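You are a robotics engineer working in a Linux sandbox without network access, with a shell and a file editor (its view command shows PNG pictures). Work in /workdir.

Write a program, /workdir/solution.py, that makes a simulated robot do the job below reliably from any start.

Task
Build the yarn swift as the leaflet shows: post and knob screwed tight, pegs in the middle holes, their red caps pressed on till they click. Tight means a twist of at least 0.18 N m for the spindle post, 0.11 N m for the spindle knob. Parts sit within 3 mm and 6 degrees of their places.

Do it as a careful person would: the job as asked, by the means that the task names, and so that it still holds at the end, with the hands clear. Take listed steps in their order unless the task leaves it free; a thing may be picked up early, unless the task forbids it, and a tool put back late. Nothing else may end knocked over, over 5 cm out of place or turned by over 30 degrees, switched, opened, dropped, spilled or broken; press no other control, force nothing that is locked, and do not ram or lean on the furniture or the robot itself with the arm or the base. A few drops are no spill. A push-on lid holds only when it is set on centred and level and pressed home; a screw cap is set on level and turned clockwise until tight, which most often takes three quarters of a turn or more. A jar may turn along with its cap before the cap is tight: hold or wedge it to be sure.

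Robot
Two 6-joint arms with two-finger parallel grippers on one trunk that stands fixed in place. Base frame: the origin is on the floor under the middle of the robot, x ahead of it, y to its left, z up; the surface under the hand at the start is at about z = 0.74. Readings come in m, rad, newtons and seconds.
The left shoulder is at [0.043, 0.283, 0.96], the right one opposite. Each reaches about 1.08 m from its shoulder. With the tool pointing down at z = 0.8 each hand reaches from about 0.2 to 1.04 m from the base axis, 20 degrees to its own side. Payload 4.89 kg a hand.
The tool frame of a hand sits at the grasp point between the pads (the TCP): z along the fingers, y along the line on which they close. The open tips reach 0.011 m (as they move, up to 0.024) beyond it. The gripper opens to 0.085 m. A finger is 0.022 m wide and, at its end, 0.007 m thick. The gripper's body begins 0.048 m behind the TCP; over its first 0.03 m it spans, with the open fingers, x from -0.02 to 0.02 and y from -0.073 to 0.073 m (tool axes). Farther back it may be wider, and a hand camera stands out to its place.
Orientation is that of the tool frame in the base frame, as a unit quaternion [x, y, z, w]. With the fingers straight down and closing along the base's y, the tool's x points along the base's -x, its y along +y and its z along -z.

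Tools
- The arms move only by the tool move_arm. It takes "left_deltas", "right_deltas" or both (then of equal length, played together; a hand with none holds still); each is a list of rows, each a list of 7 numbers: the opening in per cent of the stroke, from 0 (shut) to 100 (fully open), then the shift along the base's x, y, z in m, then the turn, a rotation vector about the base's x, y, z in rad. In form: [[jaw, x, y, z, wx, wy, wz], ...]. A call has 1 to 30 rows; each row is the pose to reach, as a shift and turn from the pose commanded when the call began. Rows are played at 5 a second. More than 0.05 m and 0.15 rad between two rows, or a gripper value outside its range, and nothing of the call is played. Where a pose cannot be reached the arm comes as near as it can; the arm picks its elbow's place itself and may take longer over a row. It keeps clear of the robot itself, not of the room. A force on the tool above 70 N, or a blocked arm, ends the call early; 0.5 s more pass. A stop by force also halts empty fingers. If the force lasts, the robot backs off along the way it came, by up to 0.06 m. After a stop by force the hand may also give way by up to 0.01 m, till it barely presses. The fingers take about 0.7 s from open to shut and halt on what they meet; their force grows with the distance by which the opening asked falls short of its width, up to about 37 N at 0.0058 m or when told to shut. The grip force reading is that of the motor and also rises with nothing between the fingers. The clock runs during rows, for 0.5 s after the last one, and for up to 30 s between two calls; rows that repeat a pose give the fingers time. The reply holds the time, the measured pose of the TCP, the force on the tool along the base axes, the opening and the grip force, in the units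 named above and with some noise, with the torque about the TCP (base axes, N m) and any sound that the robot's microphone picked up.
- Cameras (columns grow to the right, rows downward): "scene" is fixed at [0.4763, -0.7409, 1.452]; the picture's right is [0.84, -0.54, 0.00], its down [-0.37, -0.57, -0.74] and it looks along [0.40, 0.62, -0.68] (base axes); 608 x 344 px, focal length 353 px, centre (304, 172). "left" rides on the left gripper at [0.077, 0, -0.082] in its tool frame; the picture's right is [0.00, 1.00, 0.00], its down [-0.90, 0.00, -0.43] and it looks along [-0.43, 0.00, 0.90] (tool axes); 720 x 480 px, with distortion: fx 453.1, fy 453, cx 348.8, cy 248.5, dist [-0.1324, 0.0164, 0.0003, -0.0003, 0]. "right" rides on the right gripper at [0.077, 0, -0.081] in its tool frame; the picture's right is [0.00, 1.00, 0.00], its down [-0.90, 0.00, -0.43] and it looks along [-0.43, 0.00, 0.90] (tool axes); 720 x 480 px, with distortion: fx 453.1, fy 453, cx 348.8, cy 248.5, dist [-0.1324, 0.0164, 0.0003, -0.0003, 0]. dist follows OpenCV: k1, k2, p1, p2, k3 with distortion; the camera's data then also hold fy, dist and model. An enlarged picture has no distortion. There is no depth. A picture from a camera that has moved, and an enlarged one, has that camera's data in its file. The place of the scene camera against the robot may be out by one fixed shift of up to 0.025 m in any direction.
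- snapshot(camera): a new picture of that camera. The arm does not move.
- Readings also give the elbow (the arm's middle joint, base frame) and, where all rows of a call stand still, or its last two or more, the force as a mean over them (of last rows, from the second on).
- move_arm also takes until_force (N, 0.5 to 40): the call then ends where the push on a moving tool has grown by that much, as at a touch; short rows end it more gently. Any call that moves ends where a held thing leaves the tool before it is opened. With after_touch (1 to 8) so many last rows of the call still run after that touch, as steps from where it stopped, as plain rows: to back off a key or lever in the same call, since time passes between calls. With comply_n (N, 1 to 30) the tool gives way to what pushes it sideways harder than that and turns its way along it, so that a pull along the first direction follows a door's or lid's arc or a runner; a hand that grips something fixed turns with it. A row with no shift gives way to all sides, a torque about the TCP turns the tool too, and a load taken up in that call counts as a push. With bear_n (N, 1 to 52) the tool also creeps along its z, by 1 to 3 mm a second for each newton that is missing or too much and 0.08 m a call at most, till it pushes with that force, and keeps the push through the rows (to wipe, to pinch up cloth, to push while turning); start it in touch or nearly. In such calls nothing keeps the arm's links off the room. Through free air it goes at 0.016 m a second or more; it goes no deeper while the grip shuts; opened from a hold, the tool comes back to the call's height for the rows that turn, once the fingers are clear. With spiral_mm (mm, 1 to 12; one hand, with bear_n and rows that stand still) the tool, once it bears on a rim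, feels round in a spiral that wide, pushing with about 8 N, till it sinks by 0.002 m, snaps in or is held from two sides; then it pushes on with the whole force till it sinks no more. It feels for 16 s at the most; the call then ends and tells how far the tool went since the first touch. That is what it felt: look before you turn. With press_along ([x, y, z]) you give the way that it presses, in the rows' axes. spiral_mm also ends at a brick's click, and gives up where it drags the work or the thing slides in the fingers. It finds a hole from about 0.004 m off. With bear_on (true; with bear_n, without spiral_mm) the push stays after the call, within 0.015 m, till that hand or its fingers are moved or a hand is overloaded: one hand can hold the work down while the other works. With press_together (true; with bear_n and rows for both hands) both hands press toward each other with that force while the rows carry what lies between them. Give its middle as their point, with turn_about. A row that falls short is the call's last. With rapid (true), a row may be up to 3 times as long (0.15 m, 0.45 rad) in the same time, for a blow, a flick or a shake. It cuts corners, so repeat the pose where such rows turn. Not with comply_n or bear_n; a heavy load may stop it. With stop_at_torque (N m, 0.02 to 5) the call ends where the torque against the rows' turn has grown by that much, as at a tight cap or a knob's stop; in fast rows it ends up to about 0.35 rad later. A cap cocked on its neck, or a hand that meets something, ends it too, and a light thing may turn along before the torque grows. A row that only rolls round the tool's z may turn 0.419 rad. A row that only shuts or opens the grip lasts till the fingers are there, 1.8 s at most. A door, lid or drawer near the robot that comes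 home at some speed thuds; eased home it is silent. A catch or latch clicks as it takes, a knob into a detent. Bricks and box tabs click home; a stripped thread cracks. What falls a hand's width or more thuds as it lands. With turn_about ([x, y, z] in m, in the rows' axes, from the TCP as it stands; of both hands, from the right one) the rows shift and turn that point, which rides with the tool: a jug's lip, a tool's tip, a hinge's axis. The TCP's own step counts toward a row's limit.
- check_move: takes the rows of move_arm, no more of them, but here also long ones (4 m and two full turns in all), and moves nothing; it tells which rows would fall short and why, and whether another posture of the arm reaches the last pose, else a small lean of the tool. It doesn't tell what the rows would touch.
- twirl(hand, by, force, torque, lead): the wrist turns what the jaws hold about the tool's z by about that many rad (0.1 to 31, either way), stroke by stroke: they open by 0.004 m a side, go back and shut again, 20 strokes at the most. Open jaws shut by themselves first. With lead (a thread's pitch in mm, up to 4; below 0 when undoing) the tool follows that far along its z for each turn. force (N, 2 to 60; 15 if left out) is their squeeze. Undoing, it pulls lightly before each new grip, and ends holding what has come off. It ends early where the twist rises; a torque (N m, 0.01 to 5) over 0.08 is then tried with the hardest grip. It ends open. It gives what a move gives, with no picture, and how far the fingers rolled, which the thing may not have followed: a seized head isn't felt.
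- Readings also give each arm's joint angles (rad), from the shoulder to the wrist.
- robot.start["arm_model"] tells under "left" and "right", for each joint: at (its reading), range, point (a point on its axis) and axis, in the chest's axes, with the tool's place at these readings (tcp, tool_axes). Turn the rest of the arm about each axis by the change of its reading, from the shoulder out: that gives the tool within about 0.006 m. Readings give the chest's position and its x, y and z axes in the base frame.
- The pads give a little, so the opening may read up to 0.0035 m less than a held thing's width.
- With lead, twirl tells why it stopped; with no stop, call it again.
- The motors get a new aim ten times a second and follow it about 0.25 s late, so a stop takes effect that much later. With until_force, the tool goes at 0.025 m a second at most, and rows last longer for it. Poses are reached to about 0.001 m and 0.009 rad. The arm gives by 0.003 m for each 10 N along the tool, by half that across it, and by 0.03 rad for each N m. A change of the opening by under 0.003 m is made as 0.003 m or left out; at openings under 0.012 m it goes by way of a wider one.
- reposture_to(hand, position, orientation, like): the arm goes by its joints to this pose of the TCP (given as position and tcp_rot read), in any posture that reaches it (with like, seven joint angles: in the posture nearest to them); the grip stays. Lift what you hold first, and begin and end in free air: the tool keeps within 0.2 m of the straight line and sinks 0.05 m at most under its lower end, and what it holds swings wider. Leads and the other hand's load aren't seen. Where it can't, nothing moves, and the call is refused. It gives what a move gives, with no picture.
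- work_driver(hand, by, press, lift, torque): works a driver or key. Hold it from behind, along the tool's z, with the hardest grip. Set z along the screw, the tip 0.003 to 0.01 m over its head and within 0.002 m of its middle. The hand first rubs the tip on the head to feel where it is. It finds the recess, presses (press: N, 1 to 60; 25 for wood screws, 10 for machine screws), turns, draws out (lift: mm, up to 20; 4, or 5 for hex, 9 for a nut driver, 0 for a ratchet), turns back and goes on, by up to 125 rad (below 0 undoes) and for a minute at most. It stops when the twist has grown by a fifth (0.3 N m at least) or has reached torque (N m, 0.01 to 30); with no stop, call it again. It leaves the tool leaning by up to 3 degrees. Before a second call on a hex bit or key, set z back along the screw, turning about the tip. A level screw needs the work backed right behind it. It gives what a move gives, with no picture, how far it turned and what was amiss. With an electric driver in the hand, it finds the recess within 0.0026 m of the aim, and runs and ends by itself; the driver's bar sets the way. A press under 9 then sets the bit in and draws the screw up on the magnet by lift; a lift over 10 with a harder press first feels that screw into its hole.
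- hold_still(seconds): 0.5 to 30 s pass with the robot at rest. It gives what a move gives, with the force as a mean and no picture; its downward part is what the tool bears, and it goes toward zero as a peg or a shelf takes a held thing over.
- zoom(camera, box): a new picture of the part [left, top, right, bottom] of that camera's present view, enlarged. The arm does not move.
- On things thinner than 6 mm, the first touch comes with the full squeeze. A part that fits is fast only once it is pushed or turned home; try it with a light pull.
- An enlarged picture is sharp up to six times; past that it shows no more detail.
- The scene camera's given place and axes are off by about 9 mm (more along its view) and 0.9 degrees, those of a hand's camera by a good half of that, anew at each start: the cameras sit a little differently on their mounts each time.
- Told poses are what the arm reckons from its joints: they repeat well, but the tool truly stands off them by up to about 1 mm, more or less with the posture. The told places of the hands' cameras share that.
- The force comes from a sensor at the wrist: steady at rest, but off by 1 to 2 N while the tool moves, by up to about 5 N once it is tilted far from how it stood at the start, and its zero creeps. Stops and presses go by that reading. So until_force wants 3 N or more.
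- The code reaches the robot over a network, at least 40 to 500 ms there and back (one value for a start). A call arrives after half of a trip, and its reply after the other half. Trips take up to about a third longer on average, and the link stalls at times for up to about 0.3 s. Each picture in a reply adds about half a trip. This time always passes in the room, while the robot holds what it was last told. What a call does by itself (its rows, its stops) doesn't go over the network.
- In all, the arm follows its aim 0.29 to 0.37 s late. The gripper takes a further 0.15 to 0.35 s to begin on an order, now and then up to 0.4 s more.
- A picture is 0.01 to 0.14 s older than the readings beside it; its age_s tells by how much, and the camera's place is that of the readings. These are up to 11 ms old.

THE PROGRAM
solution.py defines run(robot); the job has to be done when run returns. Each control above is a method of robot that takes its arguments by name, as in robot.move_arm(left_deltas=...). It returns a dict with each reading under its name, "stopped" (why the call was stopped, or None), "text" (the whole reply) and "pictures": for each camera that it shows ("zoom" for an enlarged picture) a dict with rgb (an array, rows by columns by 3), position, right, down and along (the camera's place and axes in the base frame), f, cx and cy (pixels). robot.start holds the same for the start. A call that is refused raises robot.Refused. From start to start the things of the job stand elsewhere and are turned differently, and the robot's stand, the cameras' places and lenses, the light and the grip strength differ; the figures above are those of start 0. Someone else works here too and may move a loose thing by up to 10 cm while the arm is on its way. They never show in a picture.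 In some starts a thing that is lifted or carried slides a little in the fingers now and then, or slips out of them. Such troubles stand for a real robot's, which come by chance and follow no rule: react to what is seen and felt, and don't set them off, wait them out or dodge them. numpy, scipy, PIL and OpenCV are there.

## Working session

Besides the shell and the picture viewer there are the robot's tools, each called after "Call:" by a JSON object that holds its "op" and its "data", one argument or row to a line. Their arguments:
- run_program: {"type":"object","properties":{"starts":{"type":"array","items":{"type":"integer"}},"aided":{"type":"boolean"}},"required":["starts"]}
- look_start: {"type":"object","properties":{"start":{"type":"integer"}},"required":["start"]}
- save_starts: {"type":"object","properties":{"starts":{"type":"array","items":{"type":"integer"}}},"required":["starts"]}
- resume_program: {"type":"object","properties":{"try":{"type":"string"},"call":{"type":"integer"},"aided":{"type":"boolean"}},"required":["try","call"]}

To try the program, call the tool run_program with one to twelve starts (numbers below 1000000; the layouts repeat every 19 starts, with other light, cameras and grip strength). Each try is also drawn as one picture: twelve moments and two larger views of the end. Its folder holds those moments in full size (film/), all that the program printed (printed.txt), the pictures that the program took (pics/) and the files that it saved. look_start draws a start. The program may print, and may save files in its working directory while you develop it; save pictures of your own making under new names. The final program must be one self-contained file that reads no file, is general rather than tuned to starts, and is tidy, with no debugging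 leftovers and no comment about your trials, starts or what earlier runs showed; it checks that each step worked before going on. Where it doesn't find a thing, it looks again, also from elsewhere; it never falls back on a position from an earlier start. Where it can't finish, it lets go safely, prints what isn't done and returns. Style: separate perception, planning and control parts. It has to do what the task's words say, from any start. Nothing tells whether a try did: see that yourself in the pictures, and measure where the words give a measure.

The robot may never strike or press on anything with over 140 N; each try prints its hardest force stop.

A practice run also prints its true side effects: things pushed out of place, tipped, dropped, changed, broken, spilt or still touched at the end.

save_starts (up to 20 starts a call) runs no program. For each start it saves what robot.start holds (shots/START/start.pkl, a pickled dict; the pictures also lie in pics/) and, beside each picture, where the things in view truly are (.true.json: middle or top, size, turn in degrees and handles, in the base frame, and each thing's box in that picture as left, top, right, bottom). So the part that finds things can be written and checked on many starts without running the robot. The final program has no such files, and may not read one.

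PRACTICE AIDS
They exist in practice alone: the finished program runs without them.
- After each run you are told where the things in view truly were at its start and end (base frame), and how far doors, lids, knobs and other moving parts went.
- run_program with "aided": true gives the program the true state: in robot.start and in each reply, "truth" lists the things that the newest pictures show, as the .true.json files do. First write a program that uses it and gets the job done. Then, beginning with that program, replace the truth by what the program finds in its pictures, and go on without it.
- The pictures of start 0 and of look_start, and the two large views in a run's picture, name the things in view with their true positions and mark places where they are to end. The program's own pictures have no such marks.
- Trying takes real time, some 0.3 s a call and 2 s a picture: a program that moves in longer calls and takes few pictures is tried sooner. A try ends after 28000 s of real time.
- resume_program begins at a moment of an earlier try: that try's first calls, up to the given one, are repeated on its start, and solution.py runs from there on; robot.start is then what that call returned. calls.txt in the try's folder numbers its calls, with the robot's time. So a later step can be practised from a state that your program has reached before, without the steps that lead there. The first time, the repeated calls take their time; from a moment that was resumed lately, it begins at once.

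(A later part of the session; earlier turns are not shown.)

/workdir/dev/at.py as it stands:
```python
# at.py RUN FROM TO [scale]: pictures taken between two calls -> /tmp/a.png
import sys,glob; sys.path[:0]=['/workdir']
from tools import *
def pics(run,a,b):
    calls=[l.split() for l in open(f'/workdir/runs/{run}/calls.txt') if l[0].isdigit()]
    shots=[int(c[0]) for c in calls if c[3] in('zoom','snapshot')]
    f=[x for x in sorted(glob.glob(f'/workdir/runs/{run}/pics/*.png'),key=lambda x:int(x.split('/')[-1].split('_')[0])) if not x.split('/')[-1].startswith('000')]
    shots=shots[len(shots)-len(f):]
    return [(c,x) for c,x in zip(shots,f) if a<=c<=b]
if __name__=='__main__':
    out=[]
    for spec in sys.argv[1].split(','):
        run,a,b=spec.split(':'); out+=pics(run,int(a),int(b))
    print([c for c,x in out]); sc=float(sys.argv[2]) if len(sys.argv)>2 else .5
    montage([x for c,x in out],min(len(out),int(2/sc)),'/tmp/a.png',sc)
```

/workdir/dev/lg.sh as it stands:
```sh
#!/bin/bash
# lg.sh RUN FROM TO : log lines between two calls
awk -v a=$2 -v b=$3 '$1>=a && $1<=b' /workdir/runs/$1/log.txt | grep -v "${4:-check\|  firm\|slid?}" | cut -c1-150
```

```bash
cd /workdir; dev/lg.sh 054_start12 655 935 "check\|  firm\|slid?\|line up\|lowered"
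```

```text
655 PROBE -0.05 1
658   hole [-1.42 -0.56  3.24] 0.945 73
661   hole [-1.56 -0.79  1.81] 1.0 67
661  START PEG -0.05 dip 1.432 r 0.185
662 PROBE 1.2 1
664   hole [-0.32 -0.41  0.6 ] 0.963 80
667   hole [-1.51 -0.38  3.01] 0.985 68
667  START PEG 1.2 dip -2.404 r 1.067
668 PROBE -0.5 1
670   hole [-1.57 -0.42  3.31] 0.934 76
673   hole [-0.53  0.36  1.09] 0.966 58
673  START PEG -0.5 dip 2.225 r -0.322
674 REAL
676   hole [-1.6  -0.52  3.11] 0.934 76
679   hole [-0.59 -0.49  0.7 ] 0.985 67
679  START PEG 0.35 dip 2.407 r 0.629
683 in hand peg [-0.16 -0.81 -0.   -0.    0.75 -1.23] 0.826 178
684 swift False [-1.   0.4  0. ] -0.001 1.0 25
684 swift True [ 0.05 -0.35  0.  ] -0.001 0.84 175
685 seat peg [-0.13 -0.06  0.81] 1.0 66
688   hole [-0.28  0.08  0.74] 0.974 78
691   hole [-1.99 -0.22  3.3 ] 0.955 66
691  START PEG -0.05 dip -2.56 r 0.332
693 DEEPER 7
694   hole [-1.93 -0.29  3.18] 0.968 62
696 DEEPER 3
697   hole [-1.29  0.62  3.51] 1.0 49
701 in hand peg [ 0.63  0.45 -0.   -0.    3.82 -0.96] 0.869 145
705 inspect peg [-0.36  0.76  0.  ] 0.877 244
705 STATE 1240
705 PICK cap seat left 0.0 0.483 [0.78 0.19 0.74] [-0.13  0.86  1.34  0.    0.   -0.13]
709 inspect cap [1.23 0.66 0.  ] 1.0 85
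711  down None [ 0.29  0.38 -0.51]
712  closed 22.8 [0.5 0.6 0.4]
714 in hand cap [ 0.06 -0.39  0.   -0.    0.    0.  ] 1.0 45
716 in hand cap [ 0.02  0.22 -0.    0.    0.    0.  ] 1.0 44
717 swift False [-1.02  0.46  0.  ] 0.004 0.692 78
717 swift True [-1.38  0.89  0.  ] -0.013 0.664 435
718 seat cap [-0.22  0.31 -0.08] 0.802 197
722 in hand cap [ 0.17 -0.33 -0.   -0.   -0.    0.  ] 1.0 45
725 inspect cap [ 0.48 -0.14  0.  ] 1.0 86
725 STATE 1294
725 PICK cap seat right 0.0 0.664 [ 0.77 -0.18  0.74] [ 0.15  0.86  1.34  0.    0.   -1.16]
728 inspect cap [0.92 0.95 0.  ] 1.0 84
730  down None [ 0.11 -0.15 -0.71]
731  closed 23.2 [-1.3 -1.1  0.2]
733 in hand cap [ 0.53  0.03  0.   -0.   -0.    0.  ] 0.978 46
736 in hand cap [ 0.11 -0.01 -0.    0.    0.    0.  ] 0.891 46
737 swift False [-0.78 -0.46  0.  ] 0.009 0.693 153
737 swift True [ 0.67 -0.13  0.  ] 0.003 0.445 589
738 seat cap [-4.39  1.34  0.1 ] 0.187 155
738 TROUBLE the seat of the cap is not where it was
738 STATE 1329
764 swift False [-0.81  0.28  0.  ] -0.002 0.606 696
764 swift True [ 0.85 -0.68  0.  ] 0.002 0.534 2782
764   there? peg 0.136 447 13 30
764   there? peg 0.131 472 12 30
764   there? peg 0.159 460 13 30
764   there? peg 0.104 317 0 24
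764   there? peg 0.136 447 13 30
764   there? peg 0.131 472 12 30
764   there? peg 0.159 460 13 30
764   there? peg 0.104 317 0 24
764  small peg 0.818
764   other pose peg 0.479 457 0.618 463 [ 0.84 -0.07  0.75] [-1.  0.  0.]
764  found? peg [ 0.84 -0.07  0.75] [-1.  0.  0.] 0.618 463
764  small peg 0.784
764   other pose peg 0.64 331 0.659 331 [ 0.62 -0.21  0.75] [-1.  0.  0.]
764  found? peg [ 0.62 -0.21  0.75] [-1.  0.  0.] 0.64 331
764 survey lost []
764 STATE 1381
764 PICK peg by right 0.5 2.068 [ 0.84 -0.07  0.75] [ 0.25  1.28  0.48  0.   -0.    0.23]
767 inspect peg [1.3  1.61 0.  ] 0.913 196
769  down None [ 0.05  0.01 -0.4 ]
770  closed 14.7 [-0.9  0.   0. ]
773 in hand peg [ 0.68 -0.07  0.    0.01 -8.78 -2.47] 0.986 145
777 in hand peg [ 0.34  0.23 -0.   -0.    0.48 -0.41] 0.986 144
781 STATE 1429
781 PICK peg by right 0.0 0.379 [ 0.74 -0.33  0.75] [-0.05  1.24  0.53 -0.6  -0.03 -0.04]
784 inspect peg [ 0.69 -5.65  0.  ] 0.947 188
786  down None [0.13 0.42 0.03]
787  closed 14.5 [ 0.2 -0.3  1.1]
790 in hand peg [ 0.03 -0.12 -0.    0.   -1.68 -7.33] 0.961 128
794 in hand peg [ 0.3   0.09 -0.    0.    0.4   2.38] 0.984 128
798 STATE 1460
798 PICK peg seat right 0.0 0.147 [ 0.85 -0.24  0.76] [0.06 0.94 1.02 0.   0.   0.06]
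801 inspect peg [0.57 0.13 0.  ] 1.0 285
803  down None [ 0.13  0.31 -0.2 ]
804  closed 14.5 [-0.3 -0.5  0.5]
807 in hand peg [ 0.21 -0.15 -0.    0.    3.22 -0.18] 0.948 153
810 in hand peg [ 0.07  0.33  0.   -0.    1.29  0.07] 0.961 153
811 swift False [0.73 0.02 0.  ] 0.005 0.784 139
811 swift True [-0.72  0.06  0.  ] 0.001 0.656 352
812 seat peg [ 0.02 -0.32  0.5 ] 1.0 60
821   hole [-0.2  -0.44  0.55] 1.0 118
824   hole [ 0.05 -0.47  0.55] 1.0 106
824  START PEG 0.35 dip 0.004 r 0.575
826 DEEPER 7
827   hole [-0.1  -0.52  0.43] 1.0 104
829 DEEPER 3
830   hole [-0.03 -0.23  0.36] 1.0 96
834 in hand peg [ 0.06 -0.44  0.   -0.    1.21 -0.07] 0.852 115
838 inspect peg [ 0.96 -0.67  0.  ] 0.873 283
838 STATE 1505
838 PICK peg by right 1.6 2.513 [ 0.62 -0.21  0.75] [-0.01  0.62  2.19  0.42  0.37 -0.69]
841 inspect peg [1.07 1.04 0.  ] 0.984 246
843  down None [ 0.29  0.57 -0.27]
844  closed 14.5 [-2.  -0.9 -0.3]
847 in hand peg [ 0.01 -0.09  0.    0.   -0.43 -5.73] 0.991 107
850 in hand peg [ 0.41 -0.12 -0.    0.    0.14  0.77] 0.982 113
854 STATE 1537
854 PICK peg by right 0.0 0.688 [ 0.66 -0.28  0.75] [ 0.31  0.78  1.57 -0.21 -0.57 -1.2 ]
857 inspect peg [ 0.26 -0.29  0.  ] 0.872 187
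859  down None [ 0.93  0.58 -0.47]
860  closed 14.5 [-0.7 -1.4  0.2]
863 in hand peg [ 0.26  0.11 -0.   -0.   -1.66  9.8 ] 0.913 127
867 in hand peg [ 0.02  0.23 -0.   -0.   -0.5   4.57] 0.984 128
871 STATE 1569
871 PICK peg seat right 0.0 0.3 [ 0.86 -0.24  0.76] [0.06 0.94 1.02 0.   0.   0.07]
874 inspect peg [0.31 0.07 0.  ] 0.989 283
876  down None [ 0.57  0.27 -0.4 ]
877  closed 14.5 [-1.7 -0.5  0.3]
880 in hand peg [ 0.18  0.43 -0.   -0.    2.56  0.09] 0.936 157
883 in hand peg [-0.05 -0.67 -0.   -0.    0.27  0.13] 0.911 157
884 swift False [-0.16 -0.18  0.  ] -0.008 0.789 161
884 swift True [1.23 0.25 0.  ] 0.001 0.714 311
885 seat peg [-0.11  0.08  0.63] 1.0 66
896   hole [0.05 0.   0.82] 1.0 80
899   hole [ 0.01 -0.06 -1.73] 1.0 71
899  START PEG 0.35 dip 2.551 r -0.363
900   HEARD move_arm thud 
903 in hand peg [-0.18  0.32  0.   -0.    1.67  0.22] 0.942 156
904 swift False [-1.04  3.02  0.  ] -0.01 0.458 190
904 swift True [ 0.57 -0.    0.  ] -0.469 0.66 324
905 seat peg [ 1.25 -3.45  1.66] 1.0 63
916   hole [-0.18 -0.51 -1.24] 0.584 89
919   hole [ 0.06 -0.89 -1.21] 0.6 85
919  START PEG -0.05 dip -0.034 r -0.856
921 DEEPER 7
922   hole [0.28 0.04 2.  ] 0.593 86
924 DEEPER 3
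925   hole [0.28 0.2  2.66] 0.61 82
929 in hand peg [ 0.34  0.31 -0.   -0.    2.41  0.02] 0.916 119
933 inspect peg [ 2.13 -3.12  0.  ] 0.849 285
933 TROUBLE something fell
933 STATE 1641
```

```bash
cd /workdir; python3 dev/at.py 054_start12:696:738 0.33
```

```text
[697, 700, 701, 704, 705, 709, 714, 716, 717, 718, 722, 725, 728, 733, 736, 737, 738]
```

View /tmp/a.png

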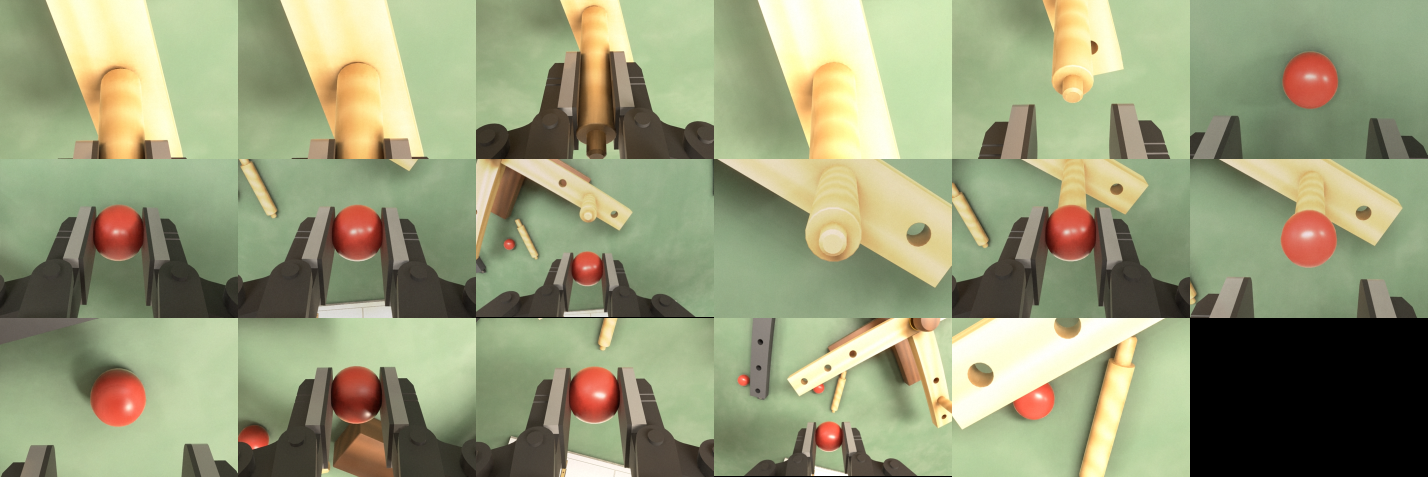

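```bash
cd /workdir; dev/lg.sh 054_start0 600 810 "check\|  firm\|line up\|there"
```

```text
601  lowered [-0.06 -0.36  0.77] [-0.3  0.7  0.7] [-0.11  0.03 -0.02]
603 in hand peg [ 0.21  0.02 -0.   -0.    5.73  0.73] 0.947 114
607 inspect peg [-0.    0.48  0.  ] 0.91 290
607 STATE 1284
607 PICK cap seat left 0.0 0.484 [0.69 0.06 0.74] [-0.33  0.81  1.44  0.    0.   -0.07]
611 inspect cap [ 0.28 -1.59  0.  ] 1.0 86
613  down None [ 0.33  0.61 -0.31]
614  closed 23.0 [ 0.1  0.  -0.4]
616 in hand cap [ 0.25 -0.64  0.    0.    0.   -0.  ] 0.911 45
616 INJECT cap (0.06, 0, 0.87)
618   HEARD move_arm thud 
619 TROUBLE the cap left the left hand
619 STATE 1332
639 swift False [0.38 0.13 0.  ] -0.013 0.647 897
639 swift True [ 0.1  -0.83  0.  ] -0.001 0.631 2929
639  small cap 0.73
639   other pose cap 0.593 135 0.908 130 [0.75 0.04 0.75] [ 0.01 -0.    1.  ]
639  found? cap [0.75 0.04 0.75] [ 0.01 -0.    1.  ] 0.908 130
639 survey lost []
639 STATE 1368
639 PICK cap seat right 0.0 0.503 [ 0.79 -0.26  0.74] [ 0.04  0.84  1.37  0.    0.   -0.23]
641 inspect cap [0.02 0.46 0.  ] 1.0 86
643  down None [-0.28  0.06 -0.01]
644  closed 22.7 [ 0.3 -0.5  1.3]
646 in hand cap [ 0.2 -0.4 -0.   0.   0.  -0. ] 0.977 44
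648 in hand cap [-0.24  0.03  0.    0.    0.    0.  ] 0.886 44
649 swift False [ 0.03 -0.21  0.  ] 0.004 0.69 290
649 swift True [-0.22  0.23  0.  ] 0.002 0.653 648
650 seat cap [ 0.09  0.11 -0.04] 0.805 185
653  lowered [0.39 0.09 2.45] [-0.3 -0.5  1. ] [ 0.04  0.03 -0.01]
654 in hand cap [-0.12  0.09  0.    0.    0.    0.  ] 1.0 44
657 inspect cap [1.11 0.45 0.  ] 0.964 84
657 STATE 1428
657 PICK cap seat left 0.0 1.164 [0.75 0.04 0.75] [-0.33  0.92  1.2   0.01 -0.    0.19]
661 inspect cap [-0.56  0.32  0.  ] 0.713 87
663  down None [ 0.1  -0.27 -0.16]
664  closed 20.5 [ 0.2 -0.2  0. ]
666 in hand cap [-1.07  0.58  0.    0.    0.    0.  ] 0.471 34
666    slid? [-0.27  0.53 -3.25  0.    0.    0.  ] 0.618 34
666 TROUBLE the cap does not sit right between the fingers
666 STATE 1454
670  lowered [ 0.28 -0.33  0.1 ] [0.2 0.1 0.5] [-0.05  0.04  0.03]
692 swift False [-0.07  0.16  0.  ] -0.005 0.611 882
692 swift True [ 0.28 -0.29  0.  ] -0.002 0.622 2907
692 survey lost []
692 STATE 1508
692 PICK cap seat left 0.6 1.727 [0.75 0.04 0.75] [-0.31  0.85  1.46  0.3  -0.06  0.2 ]
696 inspect cap [-0.51  0.56  0.  ] 0.566 83
698  down None [-0.08 -0.24  0.27]
699  closed 20.5 [ 1.2 -1.1  0.4]
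701 in hand cap [ 0.3  -0.08 -0.   -0.   -0.   -0.2 ] 0.488 43
701    slid? [-0.86 -0.06  2.66  0.    0.    0.13] 0.841 44
701    SLID
704 in hand cap [ 0.1  -0.04 -0.    0.   -0.    0.02] 1.0 43
705 swift False [-0.96 -1.28  0.  ] 0.012 0.757 173
705 swift True [-0.71  1.35  0.  ] -0.009 0.661 660
706 seat cap [-0.61  0.67  0.89] 0.992 118
709  lowered [ 0.37 -0.32  1.52] [ 1.1 -0.5  1. ] [0.03 0.17 0.03]
710 in hand cap [-0.45  0.08 -0.    0.    0.    0.07] 0.909 44
711   HEARD move_arm thud 
713 inspect cap [-0.15  7.34  0.  ] 0.134 82
713 TROUBLE the cap is not seen in its seat
713 STATE 1559
732 swift False [-1.07  1.48  0.  ] -0.008 0.503 894
732 swift True [ 0.26 -0.92  0.  ] 0.586 0.556 3062
732  small cap 0.805
732   other pose cap 0.574 162 0.865 163 [0.92 0.02 0.74] [0.01 0.   1.  ]
732  found? cap [0.92 0.02 0.74] [0.01 0.   1.  ] 0.865 163
732  small peg 0.355
732   other pose peg 0.297 111 0.286 140 [ 0.78 -0.2   0.75] [-1.  0.  0.]
732   other pose peg 0.297 111 0.32 103 [ 0.78 -0.19  0.76] [-1.    0.    0.01]
732  found? peg [ 0.78 -0.19  0.75] [-1. -0.  0.] 0.297 111
732  small peg 0.307
732   other pose peg 0.432 88 0.398 98 [0.79 0.01 0.75] [-1.  0.  0.]
732   other pose peg 0.432 88 0.479 96 [ 0.78 -0.07  0.76] [-0.99 -0.   -0.16]
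732  found? peg [ 0.78 -0.07  0.75] [-1.  0.  0.] 0.432 88
732  small peg 0.278
732   other pose peg 0.32 100 0.304 102 [ 0.83 -0.14  0.75] [-1.  0.  0.]
732   other pose peg 0.32 100 0.265 324 [ 0.83 -0.15  0.76] [-1.   -0.    0.07]
732  found? peg [ 0.82 -0.13  0.75] [-1.  0.  0.] 0.32 100
732  small peg 0.22
732   other pose peg 0.371 35 0.588 34 [ 0.79 -0.1   0.75] [-1.  0.  0.]
732   other pose peg 0.588 34 0.464 69 [ 0.79 -0.12  0.75] [-0.98  0.    0.18]
732  found? peg [ 0.79 -0.1   0.75] [-1.  0.  0.] 0.588 34
732  small peg 0.317
732   other pose peg 0.307 101 0.315 111 [ 0.78 -0.2   0.75] [-1.  0.  0.]
732   other pose peg 0.307 101 0.31 226 [ 0.79 -0.2   0.77] [-1.   -0.    0.04]
732  found? peg [ 0.78 -0.19  0.75] [-1.  0.  0.] 0.307 101
732  small peg 0.23
732   other pose peg 0.389 226 0.385 226 [ 0.71 -0.1   0.75] [-1.  0.  0.]
732   other pose peg 0.389 226 0.317 164 [ 0.71 -0.1   0.75] [-0.88 -0.01  0.48]
732  found? peg [ 0.71 -0.1   0.75] [-1.  0.  0.] 0.389 226
732  small peg 0.219
732   other pose peg 0.225 467 0.231 498 [ 1.07 -0.02  0.75] [-1.  0.  0.]
732   other pose peg 0.225 467 0.237 490 [ 1.07 -0.02  0.75] [-1.   -0.   -0.04]
732  found? peg [ 1.08 -0.09  0.75] [-1.  0.  0.] 0.225 467
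732  small peg 0.217
732   other pose peg 0.213 541 0.226 539 [1.06 0.04 0.75] [-1.  0.  0.]
732   other pose peg 0.213 541 0.238 529 [1.06 0.02 0.75] [-1.    0.   -0.05]
732  found? peg [ 1.07 -0.04  0.75] [-1. -0.  0.] 0.213 541
732  small peg 0.21
732   other pose peg 0.194 403 0.199 403 [ 0.82 -0.31  0.75] [-1.  0.  0.]
732   other pose peg 0.194 403 0.325 453 [ 0.82 -0.32  0.77] [-1.   -0.    0.02]
732  found? peg [ 0.82 -0.32  0.77] [-1.   -0.    0.02] 0.325 453
732  small peg 0.205
732   other pose peg 0.188 398 0.196 393 [1.03 0.24 0.75] [-1.  0.  0.]
732   other pose peg 0.188 398 0.25 396 [1.05 0.17 0.76] [-1.    0.   -0.03]
732  found? peg [1.04 0.15 0.75] [-1. -0.  0.] 0.188 398
732  small peg 0.509
732   other pose peg 0.031 257 0.119 329 [ 1.08 -0.13  0.76] [0. 0. 1.]
732   other pose peg 0.119 329 0.134 238 [ 1.12 -0.13  0.75] [-0.9  -0.    0.45]
732  found? peg [ 1.08 -0.13  0.76] [0. 0. 1.] 0.119 329
732  small peg 0.521
732   other pose peg 0.0 393 0.049 385 [ 1.06 -0.11  0.76] [0. 0. 1.]
732   other pose peg 0.049 385 0.051 311 [ 1.05 -0.09  0.78] [-0.9   0.01 -0.43]
732  found? peg [ 1.06 -0.11  0.76] [0. 0. 1.] 0.049 385
732  small peg 0.552
732   other pose peg 0.068 501 0.109 459 [ 1.08 -0.06  0.76] [0. 0. 1.]
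732   other pose peg 0.109 459 0.168 405 [ 1.11 -0.06  0.78] [-0.89  0.01 -0.46]
732  found? peg [ 1.08 -0.06  0.76] [0. 0. 1.] 0.109 459
732  small peg 0.503
732   other pose peg 0.201 189 0.258 236 [0.75 0.01 0.76] [0. 0. 1.]
732   other pose peg 0.258 236 0.347 196 [0.73 0.03 0.74] [-0.98  0.    0.19]
732  found? peg [0.75 0.01 0.76] [0. 0. 1.] 0.258 236
732  small peg 0.495
732   other pose peg 0.197 76 0.277 65 [ 0.75 -0.12  0.75] [-1.  0.  0.]
732   other pose peg 0.277 65 0.422 116 [ 0.82 -0.13  0.75] [-0.98 -0.    0.21]
732  found? peg [ 0.82 -0.13  0.75] [-0.98 -0.    0.21] 0.422 116
732  small peg 0.485
732   other pose peg 0.043 467 0.127 487 [ 1.06 -0.04  0.76] [0. 0. 1.]
732   other pose peg 0.127 487 0.198 525 [ 1.03 -0.04  0.75] [-0.9  -0.    0.43]
732  found? peg [ 1.06 -0.04  0.76] [0. 0. 1.] 0.127 487
732 survey lost ['peg', 'peg']
754 swift False [ 0.03 -0.17  0.  ] -0.0 0.673 1506
754 swift True [-0.07 -0.13  0.  ] -0.0 0.676 4819
754  small peg 0.412
754   other pose peg 0.139 231 0.181 298 [ 0.82 -0.14  0.75] [-1.  0.  0.]
754   other pose peg 0.181 298 0.222 316 [ 0.76 -0.12  0.78] [-0.89  0.   -0.45]
754  found? peg [ 0.82 -0.14  0.75] [-1.  0.  0.] 0.181 298
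754  small peg 0.293
754   other pose peg 0.407 123 0.541 98 [0.79 0.01 0.75] [-1.  0.  0.]
754   other pose peg 0.541 98 0.491 116 [ 0.79 -0.    0.75] [-0.99 -0.    0.15]
754  found? peg [0.79 0.01 0.75] [-1.  0.  0.] 0.541 98
754  small peg 0.292
754   other pose peg 0.43 151 0.417 156 [ 0.75 -0.03  0.75] [-1.  0.  0.]
754   other pose peg 0.43 151 0.326 261 [ 0.74 -0.02  0.78] [-0.91  0.   -0.42]
754  found? peg [ 0.75 -0.03  0.75] [-1. -0.  0.] 0.43 151
754  small peg 0.231
754   other pose peg 0.284 229 0.333 99 [ 0.76 -0.09  0.76] [0. 0. 1.]
754   other pose peg 0.333 99 0.453 148 [ 0.76 -0.12  0.77] [-0.94  0.   -0.35]
754  found? peg [ 0.76 -0.09  0.76] [0. 0. 1.] 0.333 99
754  small peg 0.231
754   other pose peg 0.284 229 0.333 99 [ 0.76 -0.09  0.76] [0. 0. 1.]
754   other pose peg 0.333 99 0.453 148 [ 0.76 -0.12  0.77] [-0.94  0.   -0.35]
754  found? peg [ 0.76 -0.09  0.76] [0. 0. 1.] 0.333 99
754  small peg 0.231
754   other pose peg 0.284 229 0.333 99 [ 0.76 -0.09  0.76] [0. 0. 1.]
754   other pose peg 0.333 99 0.453 148 [ 0.76 -0.12  0.77] [-0.94  0.   -0.35]
754  found? peg [ 0.76 -0.09  0.76] [0. 0. 1.] 0.333 99
754  small peg 0.333
754   other pose peg 0.664 107 0.353 156 [ 0.74 -0.03  0.75] [-1. -0.  0.]
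754  found? peg [ 0.74 -0.03  0.75] [-1.  0.  0.] 0.664 107
754  small peg 0.315
754   other pose peg 0.305 95 0.333 90 [ 0.74 -0.12  0.75] [-1.  0.  0.]
754   other pose peg 0.305 95 0.398 161 [ 0.82 -0.13  0.75] [-1.   -0.    0.09]
754  found? peg [ 0.82 -0.12  0.75] [-1.  0.  0.] 0.305 95
754  small peg 0.261
754   other pose peg 0.127 996 0.137 1008 [1.04 0.19 0.75] [-1.  0.  0.]
754   other pose peg 0.127 996 0.163 983 [1.05 0.12 0.75] [-0.98 -0.   -0.21]
754  found? peg [1.05 0.12 0.75] [-1.  0.  0.] 0.127 996
754  small peg 0.269
754   other pose peg 0.138 1047 0.138 1047 [1.03 0.25 0.75] [-1.  0.  0.]
754   other pose peg 0.138 1047 0.231 1052 [1.03 0.25 0.74] [-1.   -0.   -0.05]
754  found? peg [1.04 0.18 0.75] [-1.  0.  0.] 0.138 1047
754  small peg 0.251
754   other pose peg 0.654 130 0.743 148 [ 0.84 -0.32  0.75] [-1.  0.  0.]
754  found? peg [ 0.84 -0.32  0.75] [-1.  0.  0.] 0.743 148
754  small peg 0.241
754   other pose peg 0.182 957 0.183 960 [ 1.07 -0.03  0.75] [-1.  0.  0.]
754   other pose peg 0.182 957 0.235 957 [ 1.08 -0.04  0.75] [-1.   -0.   -0.06]
754  found? peg [ 1.07 -0.02  0.75] [-1.  0.  0.] 0.182 957
754  small peg 0.499
754   other pose peg 0.127 331 0.179 481 [0.75 0.01 0.76] [0. 0. 1.]
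754   other pose peg 0.127 331 0.277 347 [0.73 0.03 0.74] [-0.98  0.    0.19]
754  found? peg [0.73 0.03 0.74] [-0.98  0.    0.19] 0.277 347
754  small peg 0.461
754   other pose peg 0.0 793 0.119 1029 [1.03 0.26 0.76] [0. 0. 1.]
754   other pose peg 0.119 1029 0.154 1156 [0.99 0.25 0.75] [-0.9   0.    0.44]
754  found? peg [1.03 0.26 0.76] [0. 0. 1.] 0.119 1029
754  small peg 0.591
754   other pose peg 0.055 893 0.104 994 [1.03 0.23 0.76] [0. 0. 1.]
754   other pose peg 0.104 994 0.171 1024 [1.06 0.21 0.78] [-0.89 -0.   -0.45]
754  found? peg [1.03 0.23 0.76] [0. 0. 1.] 0.104 994
754  small peg 0.604
754   other pose peg 0.0 695 0.099 887 [1.04 0.2  0.76] [0. 0. 1.]
754   other pose peg 0.099 887 0.095 738 [1.   0.21 0.78] [-0.9  -0.01 -0.43]
754  found? peg [1.04 0.2  0.76] [0. 0. 1.] 0.099 887
754  small peg 0.601
754   other pose peg 0.0 656 0.127 848 [1.05 0.15 0.76] [0. 0. 1.]
754   other pose peg 0.127 848 0.125 736 [1.07 0.14 0.76] [-0.9   0.01  0.44]
754  found? peg [1.05 0.15 0.76] [0. 0. 1.] 0.127 848
754  small peg 0.559
754   other pose peg 0.0 621 0.143 862 [1.05 0.14 0.76] [0. 0. 1.]
754   other pose peg 0.143 862 0.186 925 [1.01 0.13 0.75] [-0.9   0.    0.44]
754  found? peg [1.05 0.14 0.76] [0. 0. 1.] 0.143 862
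754 survey lost ['peg', 'peg']
754 STATE 1671
754 PICK knob seat left 0.0 0.043 [ 0.74 -0.08  0.84] [-0.48  0.97  0.83  0.    0.   -0.07]
758 inspect knob [-0.18 -0.63  0.  ] 0.926 94
760  down None [ 0.23 -0.34  0.12]
761   HEARD move_arm thud, thud, thud 
761  closed 29.5 [ 0.6 -0.6 -0.3]
762   HEARD move_arm thud, thud 
762  dragged None [ 1.8 -1.4 -0.5]
782 swift False [ 0.22 -1.02  0.  ] 0.001 0.537 689
782 swift True [ 0.05 -0.02  0.  ] 0.654 0.497 2451
782  small cap 0.762
782  found? cap [ 0.71 -0.31  0.74] [0. 0. 1.] 0.693 101
782  small peg 0.866
782   other pose peg 0.458 480 0.6 482 [0.86 0.01 0.75] [-1.  0.  0.]
782   other pose peg 0.6 482 0.676 487 [0.86 0.01 0.75] [-1.  0.  0.]
782  found? peg [0.86 0.01 0.75] [-1.  0.  0.] 0.6 482
782  small peg 0.227
782   other pose peg 0.207 382 0.206 384 [ 0.8  -0.11  0.75] [-1.  0.  0.]
782   other pose peg 0.207 382 0.329 322 [ 0.73 -0.08  0.76] [-1.    0.    0.01]
782  found? peg [ 0.8  -0.11  0.75] [-1. -0.  0.] 0.207 382
782  small peg 0.212
782   other pose peg 0.2 535 0.223 539 [1.07 0.01 0.75] [-1.  0.  0.]
782   other pose peg 0.2 535 0.224 523 [ 1.08 -0.08  0.75] [-1.   -0.   -0.05]
782  found? peg [ 1.08 -0.06  0.75] [-1.  0.  0.] 0.2 535
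782  small peg 0.205
782   other pose peg 0.197 431 0.218 432 [ 1.08 -0.05  0.75] [-1.  0.  0.]
782   other pose peg 0.197 431 0.24 408 [ 1.08 -0.06  0.77] [-1.   -0.    0.02]
782  found? peg [ 1.09 -0.12  0.75] [-1.  0.  0.] 0.197 431
782  small peg 0.527
782   other pose peg 0.031 256 0.13 324 [ 1.09 -0.13  0.76] [0. 0. 1.]
782   other pose peg 0.13 324 0.132 235 [ 1.12 -0.13  0.75] [-0.89 -0.    0.46]
782  found? peg [ 1.09 -0.13  0.76] [0. 0. 1.] 0.13 324
782  small peg 0.516
782   other pose peg 0.0 357 0.048 419 [ 1.07 -0.1   0.76] [0. 0. 1.]
782   other pose peg 0.048 419 0.05 303 [ 1.12 -0.09  0.75] [-0.9  -0.    0.44]
782  found? peg [ 1.07 -0.1   0.76] [0. 0. 1.] 0.048 419
782  small peg 0.541
782   other pose peg 0.0 348 0.089 440 [ 1.08 -0.06  0.76] [0. 0. 1.]
782   other pose peg 0.089 440 0.172 408 [ 1.11 -0.06  0.78] [-0.89  0.01 -0.46]
782  found? peg [ 1.08 -0.06  0.76] [0. 0. 1.] 0.089 440
782 survey lost ['peg']
804 swift False [0.05 0.02 0.  ] -0.001 0.67 1056
804 swift True [-0.06  0.02  0.  ] 0.001 0.53 3965
804  small peg 0.26
804   other pose peg 0.594 143 0.609 174 [ 0.91 -0.32  0.75] [-1.  0.  0.]
804   other pose peg 0.594 143 0.663 243 [ 0.91 -0.32  0.75] [-1.   -0.   -0.01]
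804  found? peg [ 0.9  -0.33  0.75] [-1.  0.  0.] 0.594 143
804  small peg 0.251
804   other pose peg 0.129 1015 0.141 1014 [1.03 0.23 0.75] [-1.  0.  0.]
804   other pose peg 0.129 1015 0.216 1053 [1.03 0.23 0.74] [-1.   -0.   -0.05]
804  found? peg [1.04 0.15 0.75] [-1.  0.  0.] 0.129 1015
804  small peg 0.249
804   other pose peg 0.146 962 0.153 959 [1.04 0.16 0.75] [-1.  0.  0.]
804   other pose peg 0.146 962 0.184 975 [1.05 0.08 0.75] [-0.98 -0.   -0.17]
804  found? peg [1.05 0.09 0.75] [-1.  0.  0.] 0.146 962
804  small peg 0.46
804   other pose peg 0.012 766 0.119 1046 [1.03 0.26 0.76] [0. 0. 1.]
804   other pose peg 0.119 1046 0.156 1164 [0.99 0.25 0.75] [-0.9   0.    0.44]
804  found? peg [1.03 0.26 0.76] [0. 0. 1.] 0.119 1046
804  small peg 0.602
804   other pose peg 0.049 873 0.114 995 [1.03 0.23 0.76] [0. 0. 1.]
804   other pose peg 0.114 995 0.189 857 [1.05 0.23 0.75] [-0.88 -0.01  0.47]
804  found? peg [1.03 0.23 0.76] [0. 0. 1.] 0.114 995
804  small peg 0.601
804   other pose peg 0.0 682 0.103 906 [1.04 0.2  0.76] [0. 0. 1.]
804   other pose peg 0.103 906 0.121 1007 [0.98 0.2  0.75] [-0.97 -0.    0.25]
804  found? peg [1.04 0.2  0.76] [0. 0. 1.] 0.103 906
804 survey lost ['peg']
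804 TROUBLE something fell
804 STATE 1836
```

```bash
cd /workdir; python3 dev/at.py 054_start0:655:668,054_start0:695:713 0.33
```

```text
[657, 661, 666, 696, 701, 704, 705, 706, 710, 713]
```

View /tmp/a.png

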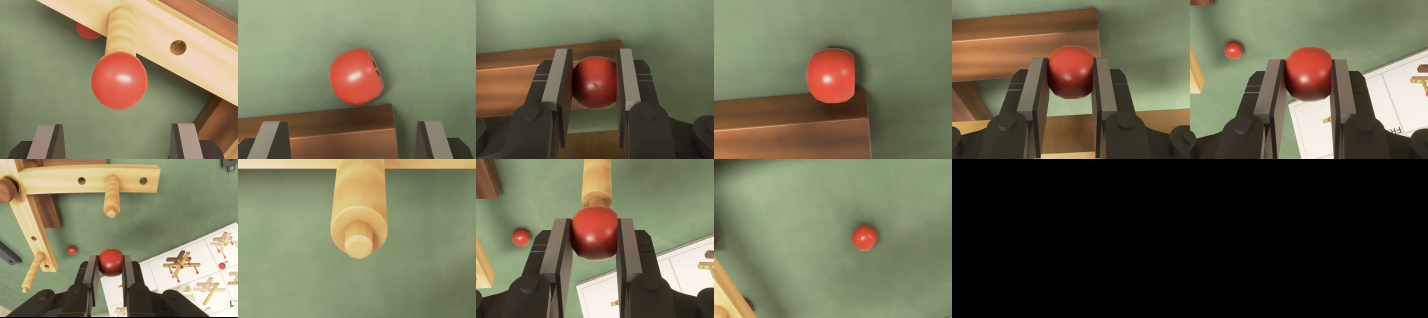

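```bash
cd /workdir; dev/lg.sh 054_start12 885 919 "check\|  firm"; python3 - <<'E'
import glob,collections,numpy as np
W=collections.defaultdict(list)
for f in glob.glob('runs/04[7-9]_*/log.txt')+glob.glob('runs/054_*/log.txt'):
    k=None
    for l in open(f):
        w=l.split()
        if len(w)>2 and w[1]=='PICK': k=w[2]+(' '+w[3] if w[2] in('lower','upper') else '')
        if len(w)>2 and w[1]=='closed': W[k].append(float(w[2]))
for k,v in W.items(): v=np.sort(v); print(k,len(v),v[:5],np.median(v),v[-4:])
E
grep -n "width" src/c_planning.py | head -40
```

```text
885 seat peg [-0.11  0.08  0.63] 1.0 66
887   line up -0.735 0.655
888   line up -0.666 0.727
889   line up -0.342 0.539
890   line up -0.443 0.317
891   line up -0.973 0.123
892   line up -0.27 0.635
893   line up -0.808 0.724
894   line up -0.208 0.723
895   line up -1.108 0.027
896   hole [0.05 0.   0.82] 1.0 80
898  lowered [ 1.19 -0.22 11.57] [-1.4 -1.3  0. ] [ 0.1  -0.07  0.  ]
899   hole [ 0.01 -0.06 -1.73] 1.0 71
899  START PEG 0.35 dip 2.551 r -0.363
900   HEARD move_arm thud 
903 in hand peg [-0.18  0.32  0.   -0.    1.67  0.22] 0.942 156
904 swift False [-1.04  3.02  0.  ] -0.01 0.458 190
904 swift True [ 0.57 -0.    0.  ] -0.469 0.66 324
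905 seat peg [ 1.25 -3.45  1.66] 1.0 63
907   line up -0.913 0.496
908   line up -0.44 0.684
909   line up -0.942 0.4
910   line up -0.817 0.467
911   line up -0.725 0.022
912   line up -1.195 0.25
913   line up -0.465 1.004
914   line up -0.671 -0.087
915   line up -1.331 0.201
916   hole [-0.18 -0.51 -1.24] 0.584 89
918  lowered [ 0.82  0.08 11.84] [-1.1 -0.1  0. ] [ 0.03 -0.14  0.02]
919   hole [ 0.06 -0.89 -1.21] 0.6 85
919  START PEG -0.05 dip -0.034 r -0.856
upper base 107 [22.1 39.4 39.5 39.5 39.5] 40.0 [40.2 40.2 40.2 40.2]
lower base 51 [39.9 39.9 39.9 39.9 40. ] 40.0 [40.2 40.2 40.2 40.2]
post 98 [5.2 5.5 5.5 5.5 5.5] 27.9 [28.1 28.1 28.1 28.1]
washer 86 [27.3 27.3 27.7 27.9 27.9] 28.0 [28.1 28.1 28.1 28.1]
spacer 48 [34.7 35.2 35.2 35.3 35.3] 35.7 [36.1 36.1 36.1 36.1]
cap 186 [20.4 20.5 20.5 22.3 22.3] 23.0 [25.2 25.2 25.5 25.5]
lower arm 50 [31.8 31.8 31.8 31.9 31.9] 32.0 [32.8 32.8 33.2 33.3]
upper arm 45 [31.8 31.8 31.8 31.9 31.9] 32.0 [32.  32.  32.  33.1]
knob 71 [29.  29.1 29.1 29.1 29.1] 29.7 [30.  30.1 30.1 30.1]
peg 179 [14.3 14.3 14.3 14.3 14.3] 14.7 [15. 15. 15. 15.]
211:    width: float
236:def pinch(point, yaw, tilt, width, lowest, off_middle=6 * MM):
242:    return pose(point - rotation @ (toward_corner, 0, finger_reach(width) - depth), rotation)
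253:    return clearance(hand_spheres(round(grasp.width + RELEASE_PLAY, 3)), solids) > 3 * MM
268:    width, height, lowest = GRIPS[kind]
272:        tool = pinch(np.array([offset, 0, height + 0.013 * abs(lean)]), 0, tilt, width,
274:        edge = pose((0, -np.sign(lean) * width / 2, 0))
276:        if fits_hand(kind, Grasp(tool, width, width + play, cost)):
277:            grasps += [Grasp(twin @ tool, width, width + play, cost, twin @ tip @ inverse(twin))
285:    width, height = BARS[part.kind][1:3][::-1 if quarters % 2 else 1]
289:        tool = pinch(np.array([offset, 0, (height - depth) / 2]), 0, tilt, width, height / 2 - depth)
291:        grasps += [Grasp(twin @ tool, width, width + 0.012, cost) for twin in twins(part.kind, level)]
299:    width, height, _ = GRIPS[part.kind]
310:        tool = pinch(point, yaw + np.pi * (flip < 0), flip * tilt, width, ground + lowest, off_middle)
313:        grasps.append(Grasp(tool, width, width + play, cost, drop=drop))
421:    held = [solid.placed(inverse(grasp.tool)) for solid in SHAPES[kind].solids] + finger_solids(grasp.width)
422:    carried = np.vstack([hand_spheres(round(grasp.width, 3)), placed_spheres(kind, inverse(grasp.tool))])
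475:        cost += descent_cost(arm, room, tool, grasp.width + RELEASE_PLAY, rise)
699:                   for second in upright_grasps(part.kind, (0.6, -0.6), BAR_OFFSETS)[::-1] if second.opening > second.width + 0.012]
743:                beyond = angle + np.sign(angle) * (grasp.opening - grasp.width) / 2 / (radius + FINGER_HALF_WIDTH)
917:    return (path_cost(arm, room, tools, grasp.width)
918:            + descent_cost(arm, room, tools[-1], min(grasp.opening, grasp.width + RELEASE_PLAY), HOVER) < np.inf)
```

```bash
cd /workdir; python3 - <<'E'
import glob,collections,numpy as np
rows=[]
for f in sorted(glob.glob('runs/054_*/log.txt')):
    T=[]
    for l in open(f):
        w=l.split()
        if len(w)>3 and w[1:3]==['line','up']: T.append((float(w[3]),float(w[4])))
        if len(w)>3 and w[1]=='START':
            b,d,r=float(w[3]),float(w[5]),float(w[7])
            i=min(range(len(T)),key=lambda i:np.hypot(T[i][0],.3*T[i][1]))
            rows.append((len(T),i,T[i][0],r-b,np.mean([t[0] for t in T]),np.mean([t[1] for t in T]))); T=[]
R=np.array(rows); print(len(R))
print('n trials',collections.Counter(R[:,0]))
last=R[:,1]==R[:,0]-1
for name,m in(('best is last',last),('best earlier',~last)):
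    e=R[m,3]-R[m,2]; print(name,m.sum(),'final-best: mean %.2f sd %.2f max %.2f'%(e.mean(),e.std(),abs(e).max()),'final: sd %.2f'%R[m,3].std(),np.round(np.sort(abs(R[m,3]))[-6:],2))
print(np.round(R[R[:,0]==9],2))
E
cat exp/x53.py; grep -n "def line_between" -A8 src/c_planning.py
```

```text
148
n trials Counter({np.float64(1.0): 51, np.float64(3.0): 25, np.float64(2.0): 22, np.float64(9.0): 16, np.float64(6.0): 12, np.float64(4.0): 10, np.float64(5.0): 7, np.float64(7.0): 4, np.float64(8.0): 1})
best is last 136 final-best: mean -0.05 sd 0.26 max 0.91 final: sd 0.27 [0.65 0.66 0.69 0.72 0.73 0.76]
best earlier 12 final-best: mean -0.19 sd 0.31 max 0.55 final: sd 0.38 [0.28 0.37 0.52 0.7  0.71 0.81]
[[ 9.    8.   -0.2  -0.3  -0.36 -0.06]
 [ 9.    8.   -0.05 -0.17 -0.06  0.12]
 [ 9.    4.   -0.22  0.28  0.36  0.18]
 [ 9.    7.    0.2  -0.11  0.4   0.31]
 [ 9.    7.   -0.21 -0.71 -0.62  0.5 ]
 [ 9.    1.   -0.44 -0.81 -0.83  0.38]
 [ 9.    2.   -0.18 -0.21 -0.08  0.02]
 [ 9.    5.   -0.03  0.23  0.1   0.27]
 [ 9.    2.   -0.24 -0.7  -0.35 -0.32]
 [ 9.    6.    0.25  0.27  0.43  0.43]
 [ 9.    5.    0.22  0.08 -0.26  0.23]
 [ 9.    8.    0.03 -0.11 -0.5  -0.3 ]
 [ 9.    1.   -0.21 -0.52 -0.47 -0.34]
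 [ 9.    4.    0.18 -0.37 -0.17  0.35]
 [ 9.    6.    0.16 -0.2  -0.41  0.13]
 [ 9.    8.   -0.04 -0.12  0.07 -0.17]]
# experiment: the staircase of commanded poses
def run(robot):
    w=Builder(Spy(robot)); h=w.hands['right']
    g=pose((.72,-.12,.93),tool_rotation(.7)); h.follow([h.posture,h.arm.posture(g)]); h.slide(g)
    for ax in range(6):
        out=[]
        for i in list(range(0,20))+list(range(18,-1,-2)):
            c=np.zeros(6); c[ax]=i*(.2*MM if ax<3 else .0015)
            h.play([changed(g,c)]*2); out.append(change_between(g,h.tool)*1000)
        out=np.array(out); note('axis',ax); note(np.array2string(out.T,precision=1,max_line_width=300))
430:def line_between(start, end, step, angle=0.08):
431-    """Poses on the straight way from one to another, with both ends."""
432-    change = change_between(start, end)
433-    count = int(max(np.linalg.norm(change[:3]) / step, np.linalg.norm(change[3:]) / angle)) + 1
434-    return [changed(start, change * share) for share in np.linspace(0, 1, count + 1)]
435-
436-
437-def path_cost(arm, room, tools, opening):
438-    gap = room.gap_along(arm, tools, hand_spheres(round(opening, 3)))
```

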